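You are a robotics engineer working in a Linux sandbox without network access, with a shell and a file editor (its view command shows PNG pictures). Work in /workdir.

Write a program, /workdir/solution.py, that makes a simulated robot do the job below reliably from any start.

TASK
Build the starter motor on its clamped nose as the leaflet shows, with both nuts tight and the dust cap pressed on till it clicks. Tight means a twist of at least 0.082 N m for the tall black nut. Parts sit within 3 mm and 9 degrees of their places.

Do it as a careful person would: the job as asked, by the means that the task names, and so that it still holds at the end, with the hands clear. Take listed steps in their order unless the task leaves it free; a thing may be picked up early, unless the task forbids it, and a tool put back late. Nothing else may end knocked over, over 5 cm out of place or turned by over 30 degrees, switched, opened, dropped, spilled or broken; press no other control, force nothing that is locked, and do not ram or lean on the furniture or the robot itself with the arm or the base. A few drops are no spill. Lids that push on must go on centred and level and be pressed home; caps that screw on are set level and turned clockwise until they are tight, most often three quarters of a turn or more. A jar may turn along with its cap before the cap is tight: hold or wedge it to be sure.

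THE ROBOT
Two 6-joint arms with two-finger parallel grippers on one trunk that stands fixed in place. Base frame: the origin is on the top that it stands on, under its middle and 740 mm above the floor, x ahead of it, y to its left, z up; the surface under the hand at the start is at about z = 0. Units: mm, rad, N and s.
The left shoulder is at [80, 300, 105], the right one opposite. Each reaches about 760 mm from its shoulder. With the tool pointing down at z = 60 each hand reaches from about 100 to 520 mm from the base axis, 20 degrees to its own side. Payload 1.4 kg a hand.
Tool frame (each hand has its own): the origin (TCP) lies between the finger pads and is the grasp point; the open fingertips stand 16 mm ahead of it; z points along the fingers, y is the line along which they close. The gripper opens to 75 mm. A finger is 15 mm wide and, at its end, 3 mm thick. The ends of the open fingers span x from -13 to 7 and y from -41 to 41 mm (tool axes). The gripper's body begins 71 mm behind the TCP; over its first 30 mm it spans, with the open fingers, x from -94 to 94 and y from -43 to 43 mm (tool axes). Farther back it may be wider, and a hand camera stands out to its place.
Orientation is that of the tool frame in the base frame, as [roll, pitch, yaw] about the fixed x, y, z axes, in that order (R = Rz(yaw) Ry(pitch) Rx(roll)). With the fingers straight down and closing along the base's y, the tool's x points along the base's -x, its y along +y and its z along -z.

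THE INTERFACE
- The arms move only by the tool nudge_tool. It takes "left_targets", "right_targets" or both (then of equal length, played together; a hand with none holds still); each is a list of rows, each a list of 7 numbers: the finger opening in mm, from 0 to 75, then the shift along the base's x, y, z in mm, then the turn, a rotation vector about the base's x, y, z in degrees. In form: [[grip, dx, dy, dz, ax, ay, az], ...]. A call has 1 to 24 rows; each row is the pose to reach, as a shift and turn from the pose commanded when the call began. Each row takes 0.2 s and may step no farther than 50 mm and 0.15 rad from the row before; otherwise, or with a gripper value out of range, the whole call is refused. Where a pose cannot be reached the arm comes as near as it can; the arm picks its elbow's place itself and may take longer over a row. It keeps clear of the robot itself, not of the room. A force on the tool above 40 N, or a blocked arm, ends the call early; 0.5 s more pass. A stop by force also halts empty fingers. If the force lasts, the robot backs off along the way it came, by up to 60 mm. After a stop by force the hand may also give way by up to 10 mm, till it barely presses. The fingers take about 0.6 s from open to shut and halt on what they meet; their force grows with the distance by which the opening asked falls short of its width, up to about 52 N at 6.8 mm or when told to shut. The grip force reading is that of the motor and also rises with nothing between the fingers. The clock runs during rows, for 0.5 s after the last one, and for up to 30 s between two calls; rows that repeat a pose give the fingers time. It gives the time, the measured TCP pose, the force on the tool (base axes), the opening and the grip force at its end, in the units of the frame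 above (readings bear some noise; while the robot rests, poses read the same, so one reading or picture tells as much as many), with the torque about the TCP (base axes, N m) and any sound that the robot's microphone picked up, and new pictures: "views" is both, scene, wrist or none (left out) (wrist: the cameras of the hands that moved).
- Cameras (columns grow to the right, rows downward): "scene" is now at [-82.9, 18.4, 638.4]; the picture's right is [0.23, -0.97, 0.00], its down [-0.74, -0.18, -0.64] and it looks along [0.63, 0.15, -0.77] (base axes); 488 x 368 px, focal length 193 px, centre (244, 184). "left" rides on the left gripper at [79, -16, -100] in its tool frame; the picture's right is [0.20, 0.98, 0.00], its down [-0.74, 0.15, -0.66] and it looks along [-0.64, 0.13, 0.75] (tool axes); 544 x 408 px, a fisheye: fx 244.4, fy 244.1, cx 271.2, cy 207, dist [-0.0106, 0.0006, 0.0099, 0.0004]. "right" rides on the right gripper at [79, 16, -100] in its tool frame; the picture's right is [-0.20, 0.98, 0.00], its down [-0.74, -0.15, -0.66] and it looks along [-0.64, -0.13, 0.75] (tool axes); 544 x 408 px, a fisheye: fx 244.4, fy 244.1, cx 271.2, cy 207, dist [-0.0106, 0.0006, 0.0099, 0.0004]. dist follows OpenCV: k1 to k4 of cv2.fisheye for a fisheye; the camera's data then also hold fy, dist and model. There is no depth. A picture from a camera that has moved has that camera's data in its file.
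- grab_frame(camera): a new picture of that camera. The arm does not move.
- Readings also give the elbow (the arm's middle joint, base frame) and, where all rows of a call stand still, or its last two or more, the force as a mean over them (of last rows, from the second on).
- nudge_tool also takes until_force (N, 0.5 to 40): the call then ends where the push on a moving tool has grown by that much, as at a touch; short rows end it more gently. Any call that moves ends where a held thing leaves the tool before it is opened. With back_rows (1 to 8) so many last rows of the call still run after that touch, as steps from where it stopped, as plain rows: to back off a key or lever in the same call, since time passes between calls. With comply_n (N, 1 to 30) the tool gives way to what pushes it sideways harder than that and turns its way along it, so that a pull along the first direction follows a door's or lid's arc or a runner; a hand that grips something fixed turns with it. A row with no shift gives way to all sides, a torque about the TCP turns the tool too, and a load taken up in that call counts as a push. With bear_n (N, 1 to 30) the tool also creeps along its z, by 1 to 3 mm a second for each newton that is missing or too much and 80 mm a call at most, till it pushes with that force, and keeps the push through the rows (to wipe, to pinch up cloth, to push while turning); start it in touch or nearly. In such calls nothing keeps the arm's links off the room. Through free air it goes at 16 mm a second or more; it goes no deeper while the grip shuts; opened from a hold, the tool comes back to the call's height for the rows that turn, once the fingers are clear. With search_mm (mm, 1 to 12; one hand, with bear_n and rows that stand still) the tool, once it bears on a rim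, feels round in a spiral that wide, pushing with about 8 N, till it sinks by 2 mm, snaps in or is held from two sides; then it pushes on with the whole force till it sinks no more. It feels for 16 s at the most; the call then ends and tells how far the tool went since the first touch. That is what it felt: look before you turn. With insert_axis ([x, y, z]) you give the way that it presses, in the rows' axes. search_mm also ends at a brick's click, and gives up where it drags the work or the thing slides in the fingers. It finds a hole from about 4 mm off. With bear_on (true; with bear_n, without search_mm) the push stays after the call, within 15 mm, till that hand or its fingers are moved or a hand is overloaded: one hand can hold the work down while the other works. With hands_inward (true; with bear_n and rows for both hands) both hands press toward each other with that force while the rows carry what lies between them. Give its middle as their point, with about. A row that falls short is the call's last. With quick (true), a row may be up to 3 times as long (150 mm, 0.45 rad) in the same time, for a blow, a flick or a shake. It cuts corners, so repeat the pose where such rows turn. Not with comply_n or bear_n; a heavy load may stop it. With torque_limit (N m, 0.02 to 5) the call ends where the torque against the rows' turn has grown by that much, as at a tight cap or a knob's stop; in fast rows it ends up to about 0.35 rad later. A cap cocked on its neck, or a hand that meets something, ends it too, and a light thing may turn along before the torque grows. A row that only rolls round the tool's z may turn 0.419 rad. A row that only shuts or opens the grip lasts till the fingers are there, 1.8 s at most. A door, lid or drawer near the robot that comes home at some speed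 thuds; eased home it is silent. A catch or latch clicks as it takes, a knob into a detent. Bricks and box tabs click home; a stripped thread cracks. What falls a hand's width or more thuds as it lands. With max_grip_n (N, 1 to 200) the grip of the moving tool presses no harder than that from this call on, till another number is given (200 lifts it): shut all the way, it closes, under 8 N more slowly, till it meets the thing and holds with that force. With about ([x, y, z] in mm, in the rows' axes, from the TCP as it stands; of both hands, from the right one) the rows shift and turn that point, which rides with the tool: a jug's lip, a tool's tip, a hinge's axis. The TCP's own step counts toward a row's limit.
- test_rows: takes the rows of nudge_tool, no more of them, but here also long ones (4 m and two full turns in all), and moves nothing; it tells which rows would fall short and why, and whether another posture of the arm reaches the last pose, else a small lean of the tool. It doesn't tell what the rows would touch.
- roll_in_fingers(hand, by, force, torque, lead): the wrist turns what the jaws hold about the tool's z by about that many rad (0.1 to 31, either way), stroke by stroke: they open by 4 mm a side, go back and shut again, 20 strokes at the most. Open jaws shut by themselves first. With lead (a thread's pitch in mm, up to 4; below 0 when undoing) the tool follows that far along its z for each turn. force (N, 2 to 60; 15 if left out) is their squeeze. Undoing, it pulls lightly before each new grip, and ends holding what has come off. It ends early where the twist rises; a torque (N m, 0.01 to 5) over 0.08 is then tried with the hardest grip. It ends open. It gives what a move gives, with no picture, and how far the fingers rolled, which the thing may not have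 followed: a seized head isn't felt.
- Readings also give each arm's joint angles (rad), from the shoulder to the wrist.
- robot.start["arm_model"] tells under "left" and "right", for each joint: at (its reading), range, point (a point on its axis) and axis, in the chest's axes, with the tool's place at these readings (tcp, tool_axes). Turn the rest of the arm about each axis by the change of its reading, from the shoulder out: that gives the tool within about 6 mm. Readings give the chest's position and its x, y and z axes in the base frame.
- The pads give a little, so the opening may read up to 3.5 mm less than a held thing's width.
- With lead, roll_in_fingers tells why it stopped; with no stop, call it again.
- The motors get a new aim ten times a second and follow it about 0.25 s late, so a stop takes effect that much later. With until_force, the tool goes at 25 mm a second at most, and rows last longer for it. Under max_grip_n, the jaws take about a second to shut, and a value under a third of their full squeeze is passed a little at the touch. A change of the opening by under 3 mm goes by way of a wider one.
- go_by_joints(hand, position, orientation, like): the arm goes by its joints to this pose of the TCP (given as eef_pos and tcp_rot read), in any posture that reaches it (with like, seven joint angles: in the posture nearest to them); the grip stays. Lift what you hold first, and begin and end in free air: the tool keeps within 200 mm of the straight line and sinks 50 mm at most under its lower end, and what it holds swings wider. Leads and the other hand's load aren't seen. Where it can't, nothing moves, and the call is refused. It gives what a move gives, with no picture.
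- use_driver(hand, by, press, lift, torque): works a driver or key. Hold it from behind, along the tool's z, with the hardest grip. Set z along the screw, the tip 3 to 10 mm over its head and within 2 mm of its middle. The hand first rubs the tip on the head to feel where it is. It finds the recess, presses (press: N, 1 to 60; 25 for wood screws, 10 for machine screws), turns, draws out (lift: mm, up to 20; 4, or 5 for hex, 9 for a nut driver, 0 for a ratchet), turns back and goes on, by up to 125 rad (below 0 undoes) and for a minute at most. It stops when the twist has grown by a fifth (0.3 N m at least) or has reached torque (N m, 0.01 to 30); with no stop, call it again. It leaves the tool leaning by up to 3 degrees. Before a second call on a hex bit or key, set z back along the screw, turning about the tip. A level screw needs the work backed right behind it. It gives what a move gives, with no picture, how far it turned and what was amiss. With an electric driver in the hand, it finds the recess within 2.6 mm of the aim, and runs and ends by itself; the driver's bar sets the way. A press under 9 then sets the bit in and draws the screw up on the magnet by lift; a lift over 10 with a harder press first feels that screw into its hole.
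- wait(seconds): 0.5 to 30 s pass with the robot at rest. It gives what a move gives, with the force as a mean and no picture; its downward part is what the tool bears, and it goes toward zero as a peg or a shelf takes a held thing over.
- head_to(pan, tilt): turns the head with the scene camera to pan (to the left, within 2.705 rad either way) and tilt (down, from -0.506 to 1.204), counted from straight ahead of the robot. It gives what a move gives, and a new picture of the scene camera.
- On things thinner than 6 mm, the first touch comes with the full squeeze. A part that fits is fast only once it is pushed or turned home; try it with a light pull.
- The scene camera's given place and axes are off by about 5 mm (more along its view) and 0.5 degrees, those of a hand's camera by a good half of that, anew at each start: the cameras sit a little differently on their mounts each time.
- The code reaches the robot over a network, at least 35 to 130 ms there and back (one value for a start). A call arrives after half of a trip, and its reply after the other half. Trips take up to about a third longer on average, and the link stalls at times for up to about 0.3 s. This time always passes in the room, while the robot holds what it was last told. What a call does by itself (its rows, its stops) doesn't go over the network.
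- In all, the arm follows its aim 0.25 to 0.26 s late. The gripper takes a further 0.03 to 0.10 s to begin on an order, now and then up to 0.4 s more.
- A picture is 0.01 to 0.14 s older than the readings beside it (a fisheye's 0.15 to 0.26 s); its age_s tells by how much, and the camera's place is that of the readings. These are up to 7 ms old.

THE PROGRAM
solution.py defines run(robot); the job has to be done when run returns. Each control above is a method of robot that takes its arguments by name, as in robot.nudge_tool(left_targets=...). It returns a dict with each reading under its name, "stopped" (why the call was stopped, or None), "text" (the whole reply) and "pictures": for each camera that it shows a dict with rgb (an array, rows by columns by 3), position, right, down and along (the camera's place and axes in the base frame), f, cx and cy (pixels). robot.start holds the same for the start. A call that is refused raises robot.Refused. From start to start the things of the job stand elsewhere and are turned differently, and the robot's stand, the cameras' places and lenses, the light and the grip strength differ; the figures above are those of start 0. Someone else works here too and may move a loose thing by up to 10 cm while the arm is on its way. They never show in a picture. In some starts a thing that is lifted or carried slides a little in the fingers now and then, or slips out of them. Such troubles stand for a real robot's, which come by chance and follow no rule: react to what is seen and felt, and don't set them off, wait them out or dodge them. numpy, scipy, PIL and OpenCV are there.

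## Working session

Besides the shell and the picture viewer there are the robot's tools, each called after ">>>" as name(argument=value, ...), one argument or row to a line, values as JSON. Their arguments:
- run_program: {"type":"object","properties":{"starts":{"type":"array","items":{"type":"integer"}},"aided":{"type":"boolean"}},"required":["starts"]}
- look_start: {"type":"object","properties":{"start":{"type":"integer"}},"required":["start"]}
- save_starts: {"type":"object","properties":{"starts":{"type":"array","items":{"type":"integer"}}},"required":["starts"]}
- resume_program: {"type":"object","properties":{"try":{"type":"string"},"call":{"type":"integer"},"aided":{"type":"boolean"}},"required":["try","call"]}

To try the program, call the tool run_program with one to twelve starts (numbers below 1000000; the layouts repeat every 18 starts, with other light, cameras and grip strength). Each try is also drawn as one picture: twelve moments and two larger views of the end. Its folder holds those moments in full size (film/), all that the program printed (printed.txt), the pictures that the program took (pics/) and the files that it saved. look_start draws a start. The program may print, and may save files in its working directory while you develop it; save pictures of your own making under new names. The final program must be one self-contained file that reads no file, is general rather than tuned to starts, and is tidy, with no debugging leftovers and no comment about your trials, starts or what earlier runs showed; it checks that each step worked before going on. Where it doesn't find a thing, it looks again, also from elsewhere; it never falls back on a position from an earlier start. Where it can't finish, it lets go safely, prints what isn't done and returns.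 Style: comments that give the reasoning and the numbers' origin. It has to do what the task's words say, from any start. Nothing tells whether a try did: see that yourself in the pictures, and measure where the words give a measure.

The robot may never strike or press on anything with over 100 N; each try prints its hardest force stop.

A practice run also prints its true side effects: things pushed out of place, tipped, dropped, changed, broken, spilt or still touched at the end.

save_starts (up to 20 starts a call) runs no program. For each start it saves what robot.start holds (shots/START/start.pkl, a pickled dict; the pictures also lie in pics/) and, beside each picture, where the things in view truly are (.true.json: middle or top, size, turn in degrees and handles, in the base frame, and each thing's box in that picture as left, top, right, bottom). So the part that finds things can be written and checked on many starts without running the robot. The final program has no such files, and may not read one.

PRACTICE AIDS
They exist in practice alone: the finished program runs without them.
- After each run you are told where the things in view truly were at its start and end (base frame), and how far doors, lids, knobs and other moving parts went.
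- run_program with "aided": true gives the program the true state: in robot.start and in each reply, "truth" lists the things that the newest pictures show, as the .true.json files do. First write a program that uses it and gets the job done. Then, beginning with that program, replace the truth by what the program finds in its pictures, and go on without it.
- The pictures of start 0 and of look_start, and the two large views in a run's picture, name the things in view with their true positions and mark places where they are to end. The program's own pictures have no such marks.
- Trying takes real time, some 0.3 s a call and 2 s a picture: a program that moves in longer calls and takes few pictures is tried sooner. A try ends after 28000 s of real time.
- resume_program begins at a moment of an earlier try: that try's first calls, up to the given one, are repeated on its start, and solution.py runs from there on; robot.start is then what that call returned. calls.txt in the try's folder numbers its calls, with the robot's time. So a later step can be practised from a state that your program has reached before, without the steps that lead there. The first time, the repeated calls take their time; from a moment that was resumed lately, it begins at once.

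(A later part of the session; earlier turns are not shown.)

```bash
cd /workdir/dev; cat src/g_arm.py src/h_plan.py
```

```text
# ---------------------------------------------------------------------------------------------
# Moving an arm
# ---------------------------------------------------------------------------------------------
PARK = np.array([0.3, -0.75, 1.75, 1.3, 0, 0])      # the left arm, folded back over its own side
JOINT_RESERVE = 0.04    # the commands lie up to 0.02 rad from the readings and must stay in range


class Trouble(Exception):
    """A step went wrong; another try may work."""


class GiveUp(Exception):
    """The job can't be finished."""


class Arm:
    """One arm: its readings turned into the map's frame, its moves and its camera."""

    def __init__(self, robot, side):
        self.robot, self.side, self.reply = robot, side, robot.start
        self.model = ArmModel(side, inverse(self.read_pose) @ camera_pose(robot.start["pictures"][side]))
        self.mirror = np.ones(6) if side == "left" else np.array([-1, 1, 1, 1, -1, -1])
        self.aim = self.read_pose       # what it would read at rest if nothing were in its way
        self.grip = 75.0                # the opening last asked for
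        self.held = None                # the thing in the fingers, in tool axes
        self.width = 0.0                # how wide it is between them
        self.first_sight = None         # the first view in which it sat there as it does now
        self.correction = np.eye(4)     # what the last picture of the motor added to the model
        self.tint = None
        self.snapped = False            # whether a snap was heard since it last took something
        self.barred = []                # tool poses that bring the robot too near itself
        self.neighbour = None           # points on the other arm, which is parked while this one works

    def reading(self, name):
        return self.reply[f"{self.side}_{name}"]

    @property
    def gap(self):
        return self.reading("finger_gap")

    @property
    def gripping(self):
        """Whether the fingers are on what they closed on; their pads give by up to 3.5 mm."""
        return -4.5 < self.gap - self.width < 2

    @property
    def read_pose(self):
        roll, pitch, yaw = self.reading("tcp_rot")
        return shift(*self.reading("eef_pos")) @ turn(Z, yaw) @ turn(Y, pitch) @ turn(X, roll)

    @property
    def joints(self):
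        return self.model.true_joints(solve_joints(self.model.nominal_base, self.read_pose))

    @property
    def pose(self):
        return self.correction @ chain(self.model.base(), self.joints)[6]

    @property
    def load(self):
        """The held thing in the map's frame."""
        return Thing(self.held.kind, self.pose @ self.held.pose)

    def solve(self, pose):
        return solve_joints(self.model.base(), pose)

    def limits(self):
        """The joints' usable range. It is their readings that are limited."""
        offsets = self.model.errors[ArmModel.OFFSET]
        return JOINT_MIN + offsets + JOINT_RESERVE, JOINT_MAX + offsets - JOINT_RESERVE

    def margin(self, joints):
        low, high = self.limits()
        return np.nan_to_num(np.minimum(joints - low, high - joints).min(-1), nan=-1.0)

    def look(self):
        view = View(self.robot.grab_frame(camera=self.side)["pictures"][self.side], self.model, self.gap)
        view.pose = self.correction @ view.pose
        if self.tint is not None:
            view.find_bench(self.tint)
        return view

    def targets(self, aims, grip):
        """A row to each of the poses, which are given as read. A turn may go on past 180 degrees."""
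        rows = np.insert(difference(np.array(aims), self.aim) / np.repeat([1, DEG], 3), 0, grip, 1)
        for before, row in zip(rows[:, 4:], rows[1:, 4:]):
            row -= 360 * unit(row) * (length(row - before) > 180)
        return {f"{self.side}_targets": rows.tolist()}

    def send(self, aims, **options):
        """Runs the rows; tells why they were stopped, if they were."""
        for first in range(0, len(aims), 24):
            some = aims[first:first + 24]
            self.reply = self.robot.nudge_tool(**self.targets(some, self.grip), **options)
            self.snapped |= any(sound in str(self.reply.get("heard")) for sound in ("snap", "click"))
            short = "out of reach" in self.reply["text"]
            self.aim = self.read_pose if self.reply["stopped"] or short or "bear_n" in options else some[-1]
            if short:
                raise Trouble(f"the {self.side} arm fell short")
            if self.reply["stopped"]:
                return self.reply["stopped"]
        return None

    def as_read(self, joints):
        if np.isnan(joints).any():
            raise Trouble(f"a place is beyond the {self.side} arm")
        return chain(self.model.nominal_base, self.model.read_joints(joints))[6]

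    def line(self, poses, speed, turn_rate=0.4):
        """Rows that lead straight from pose to pose, at so many mm and rad a second."""
        aims = [self.aim]
        for pose in poses:
            way = difference(self.as_read(self.solve(inverse(self.correction) @ pose)), aims[-1])
            count = 1 + int(max(length(way[:3]) / speed, length(way[3:]) / turn_rate) / 0.2)
            aims += [moved(aims[-1], way * (i + 1) / count) for i in range(count)]
        return aims[1:]

    def glide(self, aims, share):
        """A move through free air. Friction and the load leave the hand some millimetres off;
        the share of that which would come again the next time is allowed for."""
        stopped = self.send(aims + aims[-1:] * 2)
        if stopped:
            raise Trouble(stopped.split(" (the")[0].split(";")[0])
        self.aim = moved(self.aim, share * difference(self.read_pose, self.aim))

    def slide(self, *poses):
        aims = self.line(poses, 60)
        self.glide(aims, 0.5)
        if self.read_pose[Z, 3] > aims[-1][Z, 3] + 2.5:     # it may have come to rest on something
            self.aim = shift(z=1) @ aims[-1]

    def reach(self, pose):
        for _ in range(5):
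            self.slide(pose)
            if (abs(difference(pose, self.pose)[:3]) < (1.2, 1.2, 0.8)).all():
                break

    def push(self, pose, **options):
        """A slow move that may meet something. The arm gives way at 2.3 N a millimetre."""
        aims = self.line([pose], 25)
        return self.send(aims + aims[-1:] * 2, **options)

        self.grip = float(np.clip(opening, 0, 75))
        self.send([self.aim] * 2)

    def close_on(self, width):
        self.width = width
        self.set_grip(width - 10)

    def check_grip(self):
        if not self.gripping:
            raise Trouble(f"the {self.held.kind.name} has left the fingers")

    def parked_skin(self):
        """Points a good way round its links and its hand when it is parked."""
        frames = chain(self.model.base(), PARK * self.mirror)
        corners = np.vstack([frames[1:5, :3, 3], apply(frames[6], [[-60, 0, -100], [60, 0, -100], [0, 0, -20]])])
        spine = np.linspace(corners[:-1], corners[1:], 8).reshape(-1, 1, 3)
        return (spine + 60 * unit(np.array(block(*[(-1, 0, 1)] * 3)))).reshape(-1, 3)

    def clearance(self, joints, points, gap, held=None):
        """How near the hand, what it holds and the forearm come to the points, at each posture.
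        What is farther back than the fingers counts as a little larger, and keeps off the bench too."""
        solids = hand_solids(gap, self.model.nominal_mount)
        body = np.vstack([solid.corners for solid in solids[2:]])
        points = np.vstack([points, self.neighbour])
        result = []
        for frames in chain(self.model.base(), joints):
            tool = frames[6]
            near = points[length(points - apply(tool, [0, 0, -110])) < 260]
            local = apply(inverse(tool), near)
            distances = [solid.distance(local) - spare for solid, spare in zip(solids, (0, 0, 1, 5, 5))]
            distances.append(apply(tool, body)[:, Z] - 5)
            if held:
                distances.append(held.distance(local))
            for end, start in frames[[[2, 3], [3, 4]], :3, 3]:      # links, some 35 mm in radius
                along = ((near - start) @ (end - start) / length(end - start) ** 2).clip(0, 1)
                distances.append(length(near - start - np.outer(along, end - start)) - 42)
            result.append(np.concatenate(distances).min())
        return np.array(result)

    def raised(self, joints, height):
        """The posture with the tool at least that high. Where the wrist's range ends, it leans."""
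        pose = chain(self.model.base(), joints)[6]
        lifted = self.solve(shift(z=max(0, height - pose[Z, 3])) @ pose)
        if np.isnan(lifted).any():
            return joints - (0, max(0, height - pose[Z, 3]) / 500, 0, 0, 0, 0)
        return lifted.clip(*self.limits())

    def path(self, corners):
        """Postures from corner to corner, each within a row's reach of the one before."""
        path = []
        for start, end in zip(corners, corners[1:]):
            tools = chain(self.model.base(), np.linspace(start, end, 21))[:, 6]
            steps = difference(tools[1:], tools[:-1])
            rows = 20 * max(length(steps[:, :3]).max() / 36, length(steps[:, 3:]).max() / 0.13)
            path += list(np.linspace(start, end, 1 + int(np.ceil(rows - 1e-3)))[1:])
        return np.array(path or corners[-1:])

    def routes(self, goal, points):
        """Ways to a posture: first those that keep well clear of the points, from the lowest up."""
        start = self.joints
        ends = chain(self.model.base(), np.array([start, goal]))[:, 6, :3, 3]
        narrow = []
        for drawn_in, height in itertools.product((False, True), (0, 90, 140, 190, 230, 280)):
            corners = [start, self.raised(start, height), self.raised(goal, height), goal]
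            if drawn_in:
                corners[2:2] = [np.r_[joints[0], (joints[1:4] + PARK[1:4]) / 2, joints[4:]]
                                for joints in corners[1:3]]
            path = self.path(corners)
            probes = np.vstack([path, (path + np.vstack([start, path[:-1]])) / 2])
            tools = chain(self.model.base(), probes)[:, 6]
            bulk = np.vstack([[0, 0, 16], *([self.held.skin] if self.held else [])])
            room = np.minimum(self.clearance(probes, points, max(self.grip, self.gap), self.held),
                              (tools[:, Z, :3] @ bulk.T).min(1) + tools[:, Z, 3])
            # The arm cuts corners by up to 15 mm at speed, but begins and ends exactly.
            spare = (room - np.minimum(20, length(tools[:, None, :3, 3] - ends).min(1) / 4)).min()
            if spare > 0:
                yield path
            else:
                narrow.append((0.2 * len(narrow) - spare, path))
        yield from (path for _, path in sorted(narrow, key=lambda way: way[0]))

    def allows(self, postures, grip=0):
        """Whether the robot, which keeps clear of itself, would go through these."""
        aims = [self.as_read(joints) for joints in postures[::-1 - len(postures) // 25][::-1]]
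        return "fall short" not in self.robot.test_rows(**self.targets(aims, max(grip, self.grip)))["text"]

    def travel(self, goal, points):
        self.correction = np.eye(4)
        path = next(filter(self.allows, self.routes(goal, points)), None)
        if path is None:
            raise Trouble(f"the {self.side} arm finds no way")
        self.glide([self.as_read(joints) for joints in path], 0.7)

    def may_go(self, high, low, grip):
        """Whether the hand may come down from one pose to the other, with room to either side."""
        around = shift(*disc(6, 6).T)
        postures = [*np.linspace(self.joints, self.solve(high), 8)[1:-1],
                    *self.solve(around @ high), *self.solve(around @ low)]
        return self.allows([joints for joints in postures if self.margin(joints) > -0.01], grip)


# ---------------------------------------------------------------------------------------------
# The leaflet's steps, and how to hold each part
# ---------------------------------------------------------------------------------------------
HOVER = 30      # from this high over its grasp the hand looks at a part
APPROACH = 12   # from this high over the first thing that a part can meet it looks at the motor
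PECK = 4        # a try goes from so far over a rim to so far under it; a miss presses with 9 N
THREAD = 6.0    # a nut slides down its stud till it is this high over its washer


class Step:
    """One part and its place.

    seat:   its pose on the nose
    rim:    how high over the seat it is when it has to slip onto or into something
    width:  its width between the fingers, and tip: how high up it their ends come
    leans:  the hand's leans that suit it, in degrees, the best first
    let_go: how high over the seat it is let go, where the hand can't follow it down
    above:  how high over the seat it has to pass something else on its way to the rim
    slant:  how far outward it keeps for each millimetre that it has yet to sink to the rim"""

    def __init__(self, kind, seat, rim, width, tip, leans=(25, 32, 18, 40, 10), let_go=0.0, above=0, slant=0.0):
        self.kind, self.seat, self.rim, self.width, self.tip = kind, seat, rim, width, tip
        self.leans, self.let_go, self.slant = leans, let_go, slant
        self.arrival = max(rim, above) + APPROACH
        self.flanged = kind.radius > STUD
        self.opening = min(75, max(width, 12) + 12)
        self.releasing = width + 4

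    def way_in(self, height):
        """The part's pose, from its seat, while it is still so high."""
        return shift(self.slant * max(0, height - self.rim - PECK), 0, height)

    def grasp(self, lean, heading=0):
        """The tool's pose on the part, whose axis passes amid what the pads cover of it."""
        hand = hand_pose(0, lean * DEG)
        if not -30 < lean < 50:
            grip = min(self.tip + 5.5, self.kind.height - 3)
            return turn(Z, heading * DEG) @ shift(z=grip) @ hand @ shift(z=-12)
        # The finger's lowest corner dips so far into the part's outline; its end is 12 mm wide.
        dip, slope = min(6, self.kind.prisms[0].top - self.tip) if self.tip < 10 else 6, np.tan(abs(lean) * DEG)
        behind = (min(12 * np.cos(lean * DEG), dip / (slope + 1e-9)) - dip * slope) / 2 - 0.7
        side = 1 if lean >= 0 else -1
        return turn(Z, heading * DEG) @ shift(-side * behind, 0, self.tip) @ hand @ shift(-6 * side, 0, -16)

    def grasps(self, lying, rough):
        """Each grasp with what speaks against it.

        The fingers keep off the ears of a flange. A part that has fallen over is taken at a slant,
        and so can be turned upright. Rough grasps will do to move a part about on the bench."""
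        leans, headings = self.leans, (0, 15, -15, 28, -28) if self.flanged else (0,)
        if lying:
            leans = (50, 57) + (70, 90, -90, -70, 115, -57, -50) * rough
        elif rough:
            leans = (25, 32, 18, 40, 10, 47, 0, -12, -24)
        if rough and self.kind is BRUSH:
            headings = (0, 90)
        return [(0.15 * rank + abs(np.sin(2 * heading * DEG)) / 3, self.grasp(lean, heading))
                for rank, lean in enumerate(leans) for heading in headings]


# The heights follow from the parts' sizes: the studs end at 144, the armature's shaft at 140,
# its commutator at 119 and its core at 92. A brush slides down the commutator into its holder.
# With the large bearing, the hand goes so deep that it clears the studs only at these few leans.
STEPS = [
    Step(LARGE_BEARING, shift(z=48), rim=5, width=26, tip=4.5, leans=(15, 13, -24, -18), let_go=1),
    Step(GASKET, shift(z=50), rim=94, width=56.2, tip=-2.5, let_go=30),
    Step(ARMATURE, shift(z=33), rim=25, width=19.8, tip=73.5),
    Step(CAN, shift(z=52), rim=39.7, width=54, tip=36, above=88),
    Step(PLATE, shift(z=102), rim=42, width=57.2, tip=-0.5),
    *(Step(BRUSH, turn(Z, angle) @ shift(15.9, 0, 105), rim=6, width=7.8, tip=9,
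           leans=(18, 25, 10, 32, 3), slant=0.8) for angle in BRUSH_ANGLES),
    Step(RED_WASHER, shift(z=120), rim=20, width=17.8, tip=-2.5, let_go=7),
    Step(COVER, shift(z=105), rim=20, width=57, tip=7, above=35),
    Step(SMALL_BEARING, shift(z=128), rim=12, width=22, tip=3.5),
    *(Step(WASHER, shift(x, 0, 128), rim=16, width=16.7, tip=-2.5, let_go=7) for x in (STUD, -STUD)),
    *(Step(NUT, shift(x, 0, 130 + THREAD), rim=14 - THREAD, width=12, tip=3) for x in (STUD, -STUD)),
    Step(CAP, shift(z=128), rim=9, width=32.8, tip=4),
]

# A way to carry a thing. The hand, open by gap, takes it at the pose pick; in closing, the jaws turn
# it by skew. Later it comes down from the pose arrival to the pose place. That is at the thing's
# seat, unless a stopover is given.
Plan = namedtuple("Plan", "cost step arm grasp thing gap skew pick arrival place stopover", defaults=[None] * 7)


def cheapest_first(plans):
    return sorted((plan for plan in plans if plan.cost < np.inf), key=lambda plan: plan.cost)


def finger_height(tools, gap):
    """The height of the fingers' lowest corner."""
    return tools[..., Z, 3] + 16 * tools[..., Z, Z] - abs(tools[..., Z, :2]) @ (6, gap / 2)


def tool_poses(thing, grasp, gap):
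    """The tool's pose for each turn in which the thing looks the same, kept out of the bench."""
    count = thing.kind.symmetry or 24
    tools = thing.pose @ turn(Z, np.arange(count) * 2 * np.pi / count) @ grasp
    return shift(z=np.maximum(0, -finger_height(tools, gap))) @ tools


def easiest(plan, thing, lead_in, gap, points):
    """The tool pose on the thing to which the arm can best come down the lead-in, and its cost."""
    tools = tool_poses(thing, plan.grasp, gap)
    low, high = plan.arm.solve(tools), plan.arm.solve(lead_in @ tools)
    margin = np.minimum(plan.arm.margin(low), plan.arm.margin(high))
    askew = abs(tools[:, Z, Y])
    costs = 0.02 / (abs(margin) + 0.01) + 0.2 * low[:, 4] ** 2 + 0.1 * low[:, 5] ** 2 + 4 * askew
    body = tools[:, :2] @ np.c_[block((-94, 60), (-44, 44), [-90]), np.ones(4)].T
    costs += 0.02 * (110 - length(abs(body.swapaxes(1, 2)) - SHOULDER[:2]).min(1)).clip(0)      # near a post
    costs[(margin < 0) | (askew > 0.3) | (tools[:, Z, Z] > 0)] = np.inf
    for barred in plan.arm.barred:
        costs[length(difference(tools, barred) / np.repeat([10, 0.1], 3)) < 1] = np.inf
    best = np.inf, tools[0]
    for i in np.argsort(costs):
        if costs[i] >= best[0]:
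            break
        room = plan.arm.clearance(np.array([low[i], high[i]]), points, gap).min()
        cost = costs[i] + 4 / (min(abs(room), 10) + 1) - 4 / 11
        if room > 0 and cost < best[0]:
            best = cost, tools[i]
    return best


def with_pick(plans, thing, points):
    """Those of the plans whose hand can get at the thing."""
    skews = (0, 0.4, -0.4) if thing.kind in (BRUSH, NUT) and not thing.lying else (0,)
    found = []
    for plan, skew in itertools.product(plans, skews):
        for toll, gap in ((0, plan.step.opening), (2, plan.step.opening - 7)):
            cost, pick = easiest(plan, thing.turned(skew), shift(z=HOVER), gap, points)
            if cost < np.inf:
                cost += plan.cost + toll + 2 * abs(skew)
                found.append(plan._replace(cost=cost, thing=thing, gap=gap, skew=skew, pick=pick))
                break
    return cheapest_first(found)


def with_seat(plans, nose, points):
    """Those of the plans whose hand can bring its part home. The fingertips may land beside it."""
    found = []
    for plan in plans:
        step = plan.step
        low, high = (nose.pose @ step.seat @ step.way_in(height) for height in (step.let_go, step.arrival))
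        local = apply(inverse(low), points)
        landing = (length(local[:, :2]) < step.kind.radius + 18) & (local[:, Z] < step.tip + 1)
        cost, place = easiest(plan, Thing(step.kind, low), high @ inverse(low), step.releasing, points[~landing])
        found.append(plan._replace(cost=plan.cost + cost, arrival=high @ inverse(low) @ place, place=place))
    return cheapest_first(found)


def with_stopover(plans, stopover, points):
    """Those of the plans whose hand can put its part down like this."""
    found = []
    for plan in plans:
        cost, place = easiest(plan, stopover, shift(z=HOVER), plan.step.opening, points)
        found.append(plan._replace(cost=plan.cost + cost, arrival=shift(z=HOVER) @ place, place=place,
                                   stopover=stopover))
    return cheapest_first(found)
```

```bash
cd /workdir/dev; cat src/i_fit.py src/j_nut.py
```

```text
# ---------------------------------------------------------------------------------------------
# Putting a held part in its place
# ---------------------------------------------------------------------------------------------
def has_moved(held, before, after):
    """Whether the held thing's edges show elsewhere than they did, by half a pixel or more."""
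    points, _ = visible_edges(before, [Thing(held.kind, before.tool @ held.pose)], ())
    near = np.zeros(before.clear.shape, bool)
    near[tuple(before.project(points).round().astype(int).T[::-1])] = True
    patch = np.float32(before.edges * grown(near, 2)[..., None])[8:-8, 8:-8]
    scores = cv2.matchTemplate(np.float32(after.edges), patch, cv2.TM_CCORR)
    return scores.argmax() != scores.size // 2


def sight_load(arm, views):
    """Measures how the part sits in the fingers.

    It stands still in the views while the background changes. They tell little of its distance,
    which at first follows from the height at which it was taken. It may then slide or turn between
    the pads or swing about them; that is believed only if its outline clearly fits better so."""
    fresh, last = arm.first_sight is None, views[-1]
    views = [view for view in [arm.first_sight] + views[:-1] if view and not has_moved(arm.held, view, last)] + [last]
    stirred, arm.first_sight = arm.first_sight is not views[0], views[0]
    for view in views:
        view.pose = last.pose
    kind, tool = arm.held.kind, last.tool
    pose, pads, axes = tool @ arm.held.pose, apply(tool, [0, 0, 13]), turn(Z, yaw_of(tool))
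    lever = max(30, length(pose[:3, 3] - pads))

    def refined(start, doubt):      # the doubt is ahead, across and up, then about those
        freedom = np.kron(np.eye(2), axes[:3, :3]) * doubt * (1, 1, 1, 1, 30 / lever, bool(kind.symmetry))
        end = fit([Thing(kind, start)], views, pads, freedom) @ start
        return score([Thing(kind, end)], views, ()), end

    def searched(axis, most, slant, doubt):
        angles = np.linspace(-most, most, 1 + 2 * int(1.5 * most * kind.size))
        shifts = apply(axes @ turn(Y, slant) @ turn(X, (axis == Y) * np.pi / 2), disc(6, 0.5))
        return refined(best_pose(kind, about(pads, axes @ turn(axis, angles) @ axes.T) @ pose, views, shifts, (),
                                 0.01 * (length(shifts) + lever * abs(angles)[:, None])), doubt)

    changed = [searched(Y, 0.3 * stirred, 0, (0.7, 0.5, 0.7, 0.01, 0.03 if stirred else 0.01, 0.02))]
    if fresh or stirred and kind.radius > STUD:
        changed.append(searched(Z, 0.25 * (kind.radius > STUD), 0.25, (1.3, 1.3, 0.5, 0.01, 0.02, 0.05)))
    kept = changed.pop() if fresh else refined(pose, (0.1, 0.2, 0.1, 0.003, 0.01, 0.005))
    best = max(changed, key=lambda result: result[0])
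    arm.held.pose = inverse(tool) @ (best if best[0] > kept[0] + 0.02 + 1 / kind.size else kept)[1]


def sight_motor(arm, motor, focus):
    """Takes a view and corrects its place, and the arm's, by where the motor shows in it.

    One view tells little of the tilt, so the turn found before fades lest its errors add up."""
    error = difference(arm.correction, np.eye(4))
    arm.correction = about(focus, from_vector(error * np.repeat([0, -0.3], 3))) @ arm.correction
    view = arm.look()
    loads = [Thing(arm.held.kind, view.tool @ arm.held.pose)] if arm.held else []
    shifts = disc(4, 0.5)
    start = shifts[scan(motor, [view], shifts, loads).argmax()]
    move = fit(motor, [view], focus, np.diag([1.5, 1.5, 1, 0.003, 0.003, 0.006]), loads, start)
    view.pose = inverse(move) @ view.pose
    arm.correction = view.tool @ inverse(arm.pose) @ arm.correction
    return view


class Fitting:
    """The held part's way from over the motor into its seat."""

    def __init__(self, arm, step, motor):
        self.arm, self.step, self.motor = arm, step, motor
        self.seat = motor[0].pose @ step.seat
        self.aside = np.zeros(3)        # how far beside the seat the next try aims

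    @property
    def offset(self):
        return inverse(self.seat) @ self.arm.load.pose

    @property
    def height(self):
        return self.offset[Z, 3]

    @property
    def stray(self):
        """How far beside its seat the part is."""
        return (self.arm.load.pose - self.seat)[:3, 3] * (1, 1, 0)

    @property
    def yaw(self):
        """The nearest turn in which the part fits."""
        yaw = yaw_of(self.offset)
        return np.pi * round(yaw / np.pi) if self.step.kind.symmetry == 2 else yaw

    def over(self, height):
        """The hand's pose that has the part square over its seat."""
        part = self.seat @ self.step.way_in(height) @ turn(Z, self.yaw)
        return shift(*self.aside) @ part @ inverse(self.arm.held.pose)

    def onward(self, height):
        """The same once the motor guides the part: only the fingers are kept on the axis."""
        grip = np.array([0, 0, self.step.tip + 4])
        return shift(*apply(self.seat, grip + (0, 0, height)) - apply(self.arm.load.pose, grip)) @ self.arm.pose

    def sight(self):
        self.arm.check_grip()
        return sight_motor(self.arm, self.motor, self.arm.load.pose[:3, 3])

    def line_up(self):
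        rim = self.step.rim
        if abs(self.height - rim - APPROACH) > 4:
            if self.height < rim + 2:
                self.arm.slide(shift(z=PECK) @ self.arm.pose)
            self.arm.slide(self.over(rim + APPROACH))
        upper = self.sight()
        self.arm.slide(self.over(rim + PECK))
        sight_load(self.arm, [upper, self.sight()])
        for _ in range(2):
            if length(self.stray - self.aside) > 1 or abs(self.height - rim - PECK) > 2.5:
                self.arm.slide(self.over(rim + PECK))
                self.sight()

    def trust(self, view, known, doubt):
        """Moves the part along the camera's line of sight toward what is known of its place: that
        it lies off by so much ahead or upward."""
        ray = unit(self.arm.load.middle - view.eye)
        slope = ray @ unit(known)
        depth = -length(known) * slope / (slope ** 2 + (doubt * self.step.kind.size / 15) ** 2)
        self.arm.held.pose = inverse(self.arm.pose) @ shift(*ray * np.clip(depth, -3, 3)) @ self.arm.load.pose

    def peck(self):
        """Tells whether the part got past the rim."""
        rim = self.step.rim
        self.arm.push(self.over(rim - PECK))
        view = self.sight()
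        if -PECK / 2 < self.height - rim < 0 and length(self.stray) < 2.5:     # the arm may just lag
            self.arm.push(self.onward(rim - PECK - 1.5))
            view = self.sight()
        if self.height > rim - PECK / 2:
            self.trust(view, np.array([0, 0, self.height - rim]), 0.4)
            return False
        if length(self.stray) > 4:
            return False
        self.trust(view, self.stray, 0.7)
        return True

    def sink(self, attempt):
        """Slides it down. Where it caught before, it is eased and tried toward another side."""
        goal = self.step.let_go or -3
        aside = shift(*apply(turn(Z, 2.4 * attempt), [1.5 * (attempt > 0), 0, 0]))
        if attempt:
            self.arm.push(aside @ self.onward(self.height + 2))
        if self.height > goal + 9:
            self.arm.push(aside @ self.onward(max(goal, 1)), until_force=9)
        self.arm.push(aside @ self.onward(max(goal, self.height - 4.5)))
        self.sight()

    def insert(self):
        """Tries till the part is home. The hand tends to drift alike in each try, which the next
        allows for; and the tries vary along the line of sight, where the camera errs most."""
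        step, drift = self.step, np.zeros(3)
        home = step.let_go + 4 if step.let_go or step.kind is CAP else 1.8
        for ahead in (0, 0, -1, 1, 0, -2, 2, -1, 1):
            self.aside = ahead * unit(self.arm.pose[:3, X] * (-1, -1, 0)) - drift
            self.line_up()
            if not self.peck():
                drift = (0.4 * drift + 0.6 * (self.stray - self.aside)).clip(-1.5, 1.5)
                continue
            for attempt in range(6):
                self.sink(attempt)
                if self.height < home and length(self.stray) < 3.5:
                    return
                if attempt and self.height > step.rim - 2.5 or length(self.stray) > 5:
                    break
        raise Trouble(f"the {step.kind.name} won't go in")

    def press_home(self):
        """Presses harder and harder, up to about 30 N, till the snap is heard."""
        for depth in range(4, 26, 3):
            if self.arm.snapped:
                return
            self.arm.push(self.onward(-depth))
        if not self.arm.snapped:
            raise Trouble(f"the {self.step.kind.name} didn't click")

    def release(self):
        """Lets go and gives the part as it should now sit."""
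        part = Thing(self.step.kind, self.seat @ turn(Z, self.yaw))
        if self.step.kind is CAP:
            self.arm.push(self.onward(-1))
        self.arm.set_grip(self.step.releasing)
        self.arm.held = None
        self.arm.slide(shift(z=15) @ self.arm.pose)
        return part

    def lookouts(self, part):
        """Poses from which the camera looks down on the part by 35 degrees or more."""
        here = self.arm.pose
        sight = (here @ self.arm.model.mount())[:3, 3] - part.middle
        rise = 0.7 * length(sight[:2]) - sight[Z]
        poses = [shift(z=max(rise, 20)) @ here] * bool(rise > 10) + [here]
        poses += list(shift(*np.outer([40, -40], here[:3, Y]).T) @ shift(z=max(rise, 170 - here[Z, 3])) @ here)
        return [pose for pose in poses if pose is here or self.arm.margin(self.arm.solve(pose)) > 0]

    def inspect(self, part):
        """Gives the part itself if it shows in its seat; else where it has caught, if anywhere.

        What was let go over its seat may hang a little: the next part will push it down."""
        kind, rim = part.kind, self.step.rim
        shifts = np.vstack([np.outer(np.arange(-1, rim + 2, 0.5), (0, 0, 1)), disc(1, 0.5),
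                            disc(10, 0.7) + (0, 0, rim - 2), disc(10, 0.7) + (0, 0, rim)])
        for pose in self.lookouts(part):
            if length(difference(pose, self.arm.pose)) > 3:
                self.arm.slide(shift(z=max(0, (pose - self.arm.pose)[Z, 3])) @ self.arm.pose, pose)
            view = sight_motor(self.arm, self.motor + [part], part.middle)
            seen = Thing(kind, best_pose(kind, [part.pose], [view], shifts, self.motor, 0.08 * (length(shifts) > 2.5)))
            there = shows(seen, view, self.motor)
            if there and (seen.pose - part.pose)[Z, 3] < max(2.9, self.step.let_go):
                return part
        return seen if there else None


# ---------------------------------------------------------------------------------------------
# Turning a nut
# ---------------------------------------------------------------------------------------------
PITCH = 1.0             # the studs are M6
STROKE = 120 * DEG      # two flats of the hexagon, and nearly all that the wrist allows
NOTCH = 8 * DEG         # turned so far on its washer, a nut's twist grows by up to 0.04 N m
TIGHT = 0.165           # N m: twice what is asked, since the reading is good to about 0.03 only


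class Screwing:
    """The tool can't point straight down as high up as the nuts, so the wrist alone can't turn
    them. The leaning hand circles about the stud instead, stroke by stroke."""

    def __init__(self, arm, step, nut, lean, motor, points):
        self.arm, self.step, self.nut = arm, step, nut
        self.others = [thing for thing in motor if thing is not nut]
        self.grasp = step.grasp(lean)
        self.stud = apply(motor[0].pose @ step.seat, [0, 0, -THREAD])
        self.friction = None        # headings, and the twist read there while the nut ran free
        self.sightings = []         # how much higher than reckoned the nut showed
        away = self.stud - arm.model.base()[:3, 3]
        self.heading = np.arctan2(away[Y], away[X])
        swings = np.linspace(-STROKE / 2, STROKE / 2, 25)
        joints = arm.solve(self.hand(self.heading + swings, 10))
        usable = arm.margin(joints) > 0
        usable[usable] = arm.clearance(joints[usable], points, step.opening) > 0
        self.swing = abs(swings[~usable]).min(initial=STROKE / 2 + 5 * DEG) - 5 * DEG
        self.first, self.last = self.heading + self.swing, self.heading - self.swing

    @property
    def height(self):
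        return self.nut.pose[Z, 3] - self.stud[Z]

    def hand(self, heading, rise=0.0):
        return shift(*self.stud) @ shift(z=max(0, self.height) + rise) @ turn(Z, heading) @ self.grasp

    def circle(self, end, rise):
        headings = np.linspace(self.heading, end, 2 + int(abs(end - self.heading) / 0.13))
        aims = self.arm.line(self.hand(headings, rise), 200, 0.7)
        stopped = self.arm.send(aims + aims[-1:])
        if stopped:
            raise Trouble(f"a stroke was stopped: {stopped}")
        self.heading = end

    def sight(self):
        """Corrects the nut's reckoned height where three pictures running say that it lags."""
        view = sight_motor(self.arm, self.others, self.stud)
        rises = np.outer(np.arange(-1, THREAD + 3, 0.25) - self.height, (0, 0, 1))
        self.sightings.append((best_pose(NUT, [self.nut.pose], [view], rises, self.others) - self.nut.pose)[Z, 3])
        if len(self.sightings) > 2 and min(self.sightings[-3:]) > 1:
            self.nut.pose = shift(z=min(self.sightings[-3:]) - 0.5) @ self.nut.pose
            self.sightings = []

    def take_hold(self):
        """Grips the nut by its flats, as far counter-clockwise as the hand gets."""
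        self.circle(self.first + 0.02 - (self.first + 0.02 - yaw_of(self.nut.pose)) % (60 * DEG), 0)
        self.sight()
        if length(difference(self.hand(self.heading), self.arm.pose)[:3]) > 1.5:
            self.arm.slide(self.hand(self.heading))
        self.arm.close_on(self.step.width)
        if not self.arm.gripping:
            raise Trouble("the fingers missed a nut")
        if self.arm.gap > self.step.width:      # they are on its corners
            self.nut.pose = self.nut.pose @ turn(Z, 25 * DEG)
            self.arm.set_grip(self.step.opening)
            return False
        return True

    def turn_to(self, heading):
        """Turns it with a light push, so that the thread takes; gives the twist that is read."""
        angle = heading - self.heading
        self.circle(heading, -2 if self.height > 3 else -1)
        self.nut.pose = self.nut.pose @ turn(Z, angle) @ shift(z=PITCH * angle / (2 * np.pi))
        return self.twist()

    def twist(self):
        lever = (self.arm.pose[:3, 3] - self.stud) / 1000
        return self.arm.reading("wrist_torque")[Z] + np.cross(lever, self.arm.reading("wrist_force"))[Z]

    def notches(self):
        return np.linspace(self.heading, self.last, 2 + int((self.heading - self.last) / NOTCH - 0.1))[1:]

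    def run_down(self):
        """Turns the nut till it is just short of its washer."""
        for _ in range(int(3 * THREAD / PITCH * np.pi / self.swing)):
            if self.height < 0.6:
                return
            if self.take_hold():
                self.turn_to(self.last)
                self.arm.set_grip(self.step.opening)
        raise Trouble("a nut doesn't take its thread")

    def learn_friction(self):
        """The joints' friction shows as a twist too. A stroke with open fingers tells how much."""
        self.circle(self.first, 0)
        headings, twists = self.notches(), []
        for heading in headings:
            self.circle(heading, 0)
            twists.append(self.twist())
        self.friction = np.polynomial.Polynomial.fit(headings[1:], twists[1:], 2)

    def steady_twist(self):
        twists = [self.twist()]
        for _ in range(4):
            self.arm.send([self.arm.aim])
            twists.append(self.twist())
        return np.mean(twists) - self.friction(self.heading)

    def tighten(self):
        """Turns it notch by notch till it is tight, and gives the twist. The nut prises the jaws
        apart before it slips between them, which takes well over TIGHT unless the grip is weak."""
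        if self.friction is None:
            self.learn_friction()
        for _ in range(10):
            if self.take_hold():
                gap = self.arm.gap
                for heading in self.notches():
                    if self.turn_to(heading) - self.friction(heading) > TIGHT - 0.05 or self.arm.gap > gap + 0.6:
                        twist = self.steady_twist()
                        if twist > TIGHT or self.arm.gap > gap + 0.6:
                            break
                else:
                    twist = 0
                self.arm.set_grip(self.step.opening)
                if twist > 0.75 * TIGHT:
                    return twist
        raise Trouble("a nut doesn't get tight")
```

```bash
cd /workdir/dev; cat src/k_job.py
```

```text
# ---------------------------------------------------------------------------------------------
# The job
# ---------------------------------------------------------------------------------------------
# Postures of the left arm whose pictures cover its side of the bench twice over, with every
# joint varied so that its error shows. The hand stays above the studs and short of the leaflets.
SURVEY = np.array([
    [0.1, -0.2, 1.65, 1.35, 0.1, -0.1], [0.85, -0.3, 1.95, 1.4, 0.7, -0.7], [0.85, 0, 1.7, 1.35, 0.5, -1.85],
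    [0.5, 0.05, 1.75, 1.3, 0.7, -1.7], [0.25, -0.05, 1.6, 1.4, 0.05, -1.6], [-0.4, -0.15, 1.7, 1.3, 0.15, -1.7],
    [-0.65, -0.15, 1.6, 1.35, -0.05, -1.7], [-0.95, -0.35, 1.95, 1.15, 0.25, -1.6],
    [-0.8, -0.5, 2.15, 0.65, 0.75, -1.0], [-0.95, 0.2, 1.3, 1.4, -0.1, 1.65], [-0.85, -0.3, 2.05, 1.4, -0.65, 1.7],
    [-0.25, -0.05, 1.45, 1.35, -0.05, 1.4], [-0.1, -0.2, 1.95, 1.4, -0.6, 1.4]])


class Job:
    def __init__(self, robot):
        self.robot = robot
        self.arms = [Arm(robot, side) for side in ("left", "right")]
        for arm, other in zip(self.arms, self.arms[::-1]):
            arm.neighbour = other.parked_skin()
        self.to_do = list(STEPS)
        self.nuts_tight = False
        self.motor = []     # the nose and what is on it
        self.loose = []     # the parts on the bench
        self.racks = []
        self.clutter = self.bare = np.zeros((0, 3))
        self.last_seen = {}     # by kind, where a part was before it went missing
        self.plan = None        # the one being carried out
        self.failed = []        # those that went wrong

    def obstacles(self, but=None):
        return np.vstack([self.clutter, *(thing.skin for thing in self.motor + self.loose + self.racks
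                                          if thing is not but)])

    def park(self, arm):
        if abs(arm.joints - PARK * arm.mirror).max() > 0.1:
            arm.travel(PARK * arm.mirror, self.obstacles())

    def make_room(self, arm):
        """Only one arm is out at a time."""
        for other in self.arms:
            if other is not arm:
                self.park(other)

    def go(self, arm, joints, opening=None):
        self.make_room(arm)
        if opening is not None:
            if length((arm.pose - self.motor[0].pose)[:2, 3]) < 120 and arm.pose[Z, 3] < 160:
                arm.travel(arm.raised(arm.joints, 170), self.obstacles())       # out from among the studs
            arm.grip = opening
        arm.travel(joints, self.obstacles())

    # Looking ---------------------------------------------------------------------------------
    def survey(self):
        views = [View(self.robot.start["pictures"][arm.side], arm.model, arm.gap) for arm in self.arms]
        for arm in self.arms:
            for joints in SURVEY * arm.mirror:
                self.go(arm, joints)
                views.append(arm.look())
            own = [view for view in views if view.model is arm.model]
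            arm.tint = bench_tint(own)
            for view in own:
                view.find_bench(arm.tint)
        calibrate(views, [(3, 60, 5), (3, 24, 3), (1.5, 9, 1), (1.5, 4, 0.6)])
        self.motor = find(NOSE, 1, views, []) or self.search(NOSE, 1, np.array([350, 0, 0]))
        self.racks = find(HOLDER, 1, views, self.motor)
        kinds = [step.kind for step in STEPS]
        for kind in sorted(set(kinds), key=lambda kind: -kind.size):
            self.note(find(kind, kinds.count(kind), views, self.motor + self.racks + self.loose))
        self.clutter, self.bare = clutter(views, self.motor + self.racks + self.loose)

    def note(self, things):
        self.loose += things
        for thing in things:
            if thing.kind.rack and thing.pose[Z, 3] > 10:
                self.racks.append(Thing(thing.kind.rack[0], thing.pose @ shift(z=-thing.kind.rack[1])))
            cells = ((self.clutter[:, :2] - MAP_LOW) / 6).astype(int)
            self.clutter = self.clutter[~footprints([thing], 6, 12)[tuple(cells.T)]]

    def search(self, kind, count, near):
        """Looks again: round the given spot, then all over, then all over from other places."""
        for swing in (0, 0.2, -0.2):
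            stops = [(arm, joints) for arm in self.arms for joints in (SURVEY + swing * np.eye(6)[0]) * arm.mirror
                     if swing == 0 or arm.clearance(joints[None], self.obstacles(), arm.gap)[0] > 15]
            order = np.argsort([length((arm.model.camera(joints)[:3, 3] - near)[:2]) for arm, joints in stops])
            views = []
            for batch in (order[:7], order[7:]):
                for arm, joints in (stops[i] for i in sorted(batch)):
                    self.go(arm, joints)
                    views.append(arm.look())
                calibrate(views[-len(batch):], [(1.5, 9, 1), (1.5, 4, 0.6)])
                found = find(kind, count, views, self.motor + self.racks + self.loose)
                if found:
                    return found
        raise GiveUp(f"the {kind.name} is nowhere to be seen")

    def neighbours(self, thing):
        return [other for other in self.motor + self.loose + self.racks
                if other is not thing and length(other.middle - thing.middle) < 3 * other.kind.size + 20]

    # Planning --------------------------------------------------------------------------------
    def holds(self, steps, lying, rough=False):
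        """Plans as far as the arm and the grasp go. What failed before costs more."""
        return [Plan(cost + 0.4 * sum(plan.arm is arm and np.allclose(plan.grasp, grasp) for plan in self.failed),
                     step, arm, grasp)
                for step in steps for arm in self.arms for cost, grasp in step.grasps(lying, rough)]

    def stopovers(self, kind, rests, points):
        """The part on free spots of the bench, those between the arms and the motor first."""
        spots = self.bare[np.argsort(length(self.bare - (270, 0.7 * self.motor[0].middle[Y], 0)))]
        room = KDTree(points[:, :2]).query(spots[:, :2])[0]
        spots = spots[room > max(kind.size + 10, 35)]
        for _ in range(14):
            if len(spots):
                for rest in rests:
                    count = 6 if tilt_of(rest) > 0.8 else 3 if kind.symmetry == 2 else 1
                    for yaw in np.arange(count) * 60 * DEG:
                        yield Thing(kind, shift(*spots[0]) @ turn(Z, yaw) @ rest)
                spots = spots[length(spots - spots[0]) > 50]

    def relays(self, homeward, thing):
        """Plans to move a thing to where a hand can take it home from."""
        points, kind = self.obstacles(thing), thing.kind
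        plans = with_pick(self.holds(self.to_do[:1], thing.lying, rough=True), thing, points)[:16]
        for rests in [kind.rests()[1:]] * thing.lying + [[np.eye(4)]]:      # the armature is top-heavy
            for stopover in self.stopovers(kind, rests, points) if plans else ():
                for onward in with_pick(homeward[stopover.lying], stopover, points)[:1]:
                    for plan in with_stopover(plans, stopover, points)[:1]:
                        yield plan._replace(cost=plan.cost + onward.cost + 0.5)

    def best_plan(self):
        """The plan for the next part. Parts that are alike may go in in any order."""
        kind = self.to_do[0].kind
        steps = [step for step in self.to_do if step.kind is kind]
        if not any(thing.kind is kind for thing in self.loose):
            self.note(self.search(kind, len(steps), self.last_seen.get(kind, self.motor[0].middle)))
        things = [thing for thing in self.loose if thing.kind is kind]
        points = self.obstacles(things[0] if len(things) == 1 else None)
        homeward = [with_seat(self.holds(steps, lying), self.motor[0], points) for lying in (False, True)]
        plans = [plan for thing in things for plan in with_pick(homeward[thing.lying], thing, self.obstacles(thing))]
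        if all(plan.cost > 3 for plan in plans):
            plans += [plan for thing in things for plan in itertools.islice(self.relays(homeward, thing), 8)]
        if not plans:       # they may be mere look-alikes, or have been moved since
            self.loose = [thing for thing in self.loose if thing.kind is not kind]
            raise Trouble(f"no hand can bring the {kind.name} to its place")
        return cheapest_first(plans)[0]

    def choose(self):
        """The best plan that the robot will carry out."""
        while True:
            plan = self.best_plan()
            self.make_room(plan.arm)
            barred = [low for high, low in ((shift(z=HOVER) @ plan.pick, plan.pick), (plan.arrival, plan.place))
                      if not plan.arm.may_go(high, low, plan.gap)]
            if not barred:
                return plan
            plan.arm.barred += barred

    # Carrying --------------------------------------------------------------------------------
    def aim_at(self, plan):
        """Looks at the thing from close by and gives the pose in which to take it."""
        arm, thing = plan.arm, plan.thing
        self.go(arm, arm.solve(shift(z=HOVER) @ plan.pick), plan.gap)
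        self.last_seen[thing.kind] = thing.middle
        view, others = arm.look(), self.neighbours(thing)
        settle(thing, [view], 8, others, any_turn=not thing.lying)
        if not shows(thing, view, others):
            self.loose.remove(thing)
            raise Trouble(f"the {thing.kind.name} isn't where it was")
        tools = tool_poses(thing.turned(plan.skew), plan.grasp, plan.gap)
        turns = length(difference(tools, plan.pick)[:, 3:])
        if turns.min() > 0.25:
            raise Trouble(f"the {thing.kind.name} has turned")
        return tools[turns.argmin()]

    def pick(self, plan):
        arm, step, thing = plan.arm, plan.step, plan.thing
        goal = self.aim_at(plan)
        arm.slide(shift(z=10) @ goal)
        arm.reach(goal)
        if finger_height(goal, plan.gap) < 1:       # for so thin a part they must touch the bench
            arm.push(shift(z=-3) @ goal)
        arm.close_on(np.ptp(BRUSH.hull @ plan.grasp[:3, Y]) if thing.kind is BRUSH else step.width)
        if not arm.gripping:
            arm.set_grip(plan.gap)
            arm.slide(shift(z=HOVER) @ goal)
            raise Trouble(f"the fingers missed the {thing.kind.name}")
        arm.held = Thing(thing.kind, inverse(arm.pose) @ thing.turned(plan.skew).pose)
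        arm.first_sight, arm.snapped = None, False
        self.loose.remove(thing)
        on_motor = length((plan.arrival - goal)[:2, 3]) < 30
        arm.slide(shift(z=max(HOVER, on_motor * (plan.arrival - goal)[Z, 3])) @ goal)
        arm.check_grip()
        # The jaws have centred it.
        arm.held.pose = shift(y=-arm.held.middle[Y]) @ arm.held.pose
        sight_load(arm, [arm.look()])

    def put_down(self, plan):
        arm, rest = plan.arm, plan.stopover
        self.go(arm, arm.solve(plan.arrival))
        arm.check_grip()
        sight_load(arm, [arm.look()])
        tools = tool_poses(rest, inverse(arm.held.pose), plan.step.opening)
        goal = tools[length(difference(tools, arm.pose)[:, 3:]).argmin()]
        arm.slide(shift(z=6) @ goal)
        arm.push(shift(z=-1) @ goal)
        arm.set_grip(plan.step.opening)
        self.loose.append(rest)
        arm.held = None
        arm.slide(shift(z=HOVER) @ goal)

    def put_in(self, plan):
        arm, step = plan.arm, plan.step
        self.go(arm, arm.solve(plan.arrival))
        fitting = Fitting(arm, step, self.motor)
        try:
            fitting.insert()
        except Trouble:
            if arm.gripping:        # if not, it may have slipped out into its seat
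                raise
        if step.kind is CAP and arm.gripping:
            fitting.press_home()
        part = fitting.release()
        seen = fitting.inspect(part)
        if seen is not part or step.kind is CAP and not arm.snapped:
            self.loose += [seen] if seen else []
            self.last_seen[step.kind] = part.middle
            raise Trouble(f"the {step.kind.name} isn't home")
        self.motor.append(part)
        self.to_do.remove(step)

    def tighten_nuts(self):
        """Runs both nuts down before tightening either: one alone would tip the cover. Tightening
        the second may ease the first, which is therefore tried again."""
        screwings = []
        for nut in (thing for thing in self.motor if thing.kind is NUT):
            step = min((step for step in STEPS if step.kind is NUT),
                       key=lambda step: length((self.motor[0].pose @ step.seat - nut.pose)[:2, 3]))
            screwings.append(max((Screwing(arm, step, nut, lean, self.motor, self.obstacles(nut))
                                  for lean in (32, 25, 40) for arm in self.arms), key=lambda way: way.swing))
        first, second = screwings
        for screwing, work in ((first, first.run_down), (second, second.run_down),
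                               (second, second.tighten), (first, first.tighten), (second, second.tighten)):
            arm = screwing.arm
            screwing.heading = (screwing.first + screwing.last) / 2
            self.go(arm, arm.solve(screwing.hand(screwing.heading, 15)), screwing.step.opening)
            arm.slide(screwing.hand(screwing.heading))
            work()
            screwing.circle((screwing.first + screwing.last) / 2, 0)
            arm.slide(screwing.hand(screwing.heading, 15))
        self.nuts_tight = True

    def advance(self):
        self.plan = None
        if self.to_do[0].kind is CAP and not self.nuts_tight:
            self.tighten_nuts()
            return
        self.plan = self.choose()
        self.pick(self.plan)
        if self.plan.stopover:
            self.put_down(self.plan)
        else:
            self.put_in(self.plan)

    def recover(self):
        """Empties the hands after a trouble. What one still holds goes on a free spot of the
        bench, or else back where it came from."""
        for arm in self.arms:
            if arm.held and not arm.gripping:
                self.last_seen[arm.held.kind], arm.held = arm.load.middle, None
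            if arm.held:
                step, points = self.plan.step, self.obstacles()
                fitting = Fitting(arm, step, self.motor)
                if length(fitting.stray) < 20 and fitting.height < step.arrival:
                    arm.push(shift(z=step.arrival - APPROACH / 2 - fitting.height) @ arm.pose)
                as_held = [Plan(0, step, arm, inverse(arm.held.pose))]
                plans = (plan for stopover in self.stopovers(step.kind, [np.eye(4)], points)
                         for plan in with_stopover(as_held, stopover, points))
                self.put_down(next(plans, self.plan._replace(arrival=shift(z=HOVER) @ self.plan.pick,
                                                             stopover=self.plan.thing)))
            elif arm.gap > arm.grip + 3:
                arm.set_grip(arm.gap + 12)

    def build(self):
        troubles = []
        while self.to_do:
            try:
                self.recover()
                self.advance()
            except (Trouble, self.robot.Refused) as trouble:
                print(f"Trying again: {trouble}")
                self.failed += [self.plan] if self.plan else []
                troubles.append(len(self.to_do))
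                if troubles.count(len(self.to_do)) > 8:
                    raise GiveUp(trouble) from trouble


def run(robot):
    job = Job(robot)
    try:
        job.survey()
        job.build()
        print("The motor is built.")
    except GiveUp as reason:
        print(f"Stopped: {reason}. Not done:", ", ".join(step.kind.name for step in job.to_do))
    for arm in job.arms:
        job.park(arm)
```

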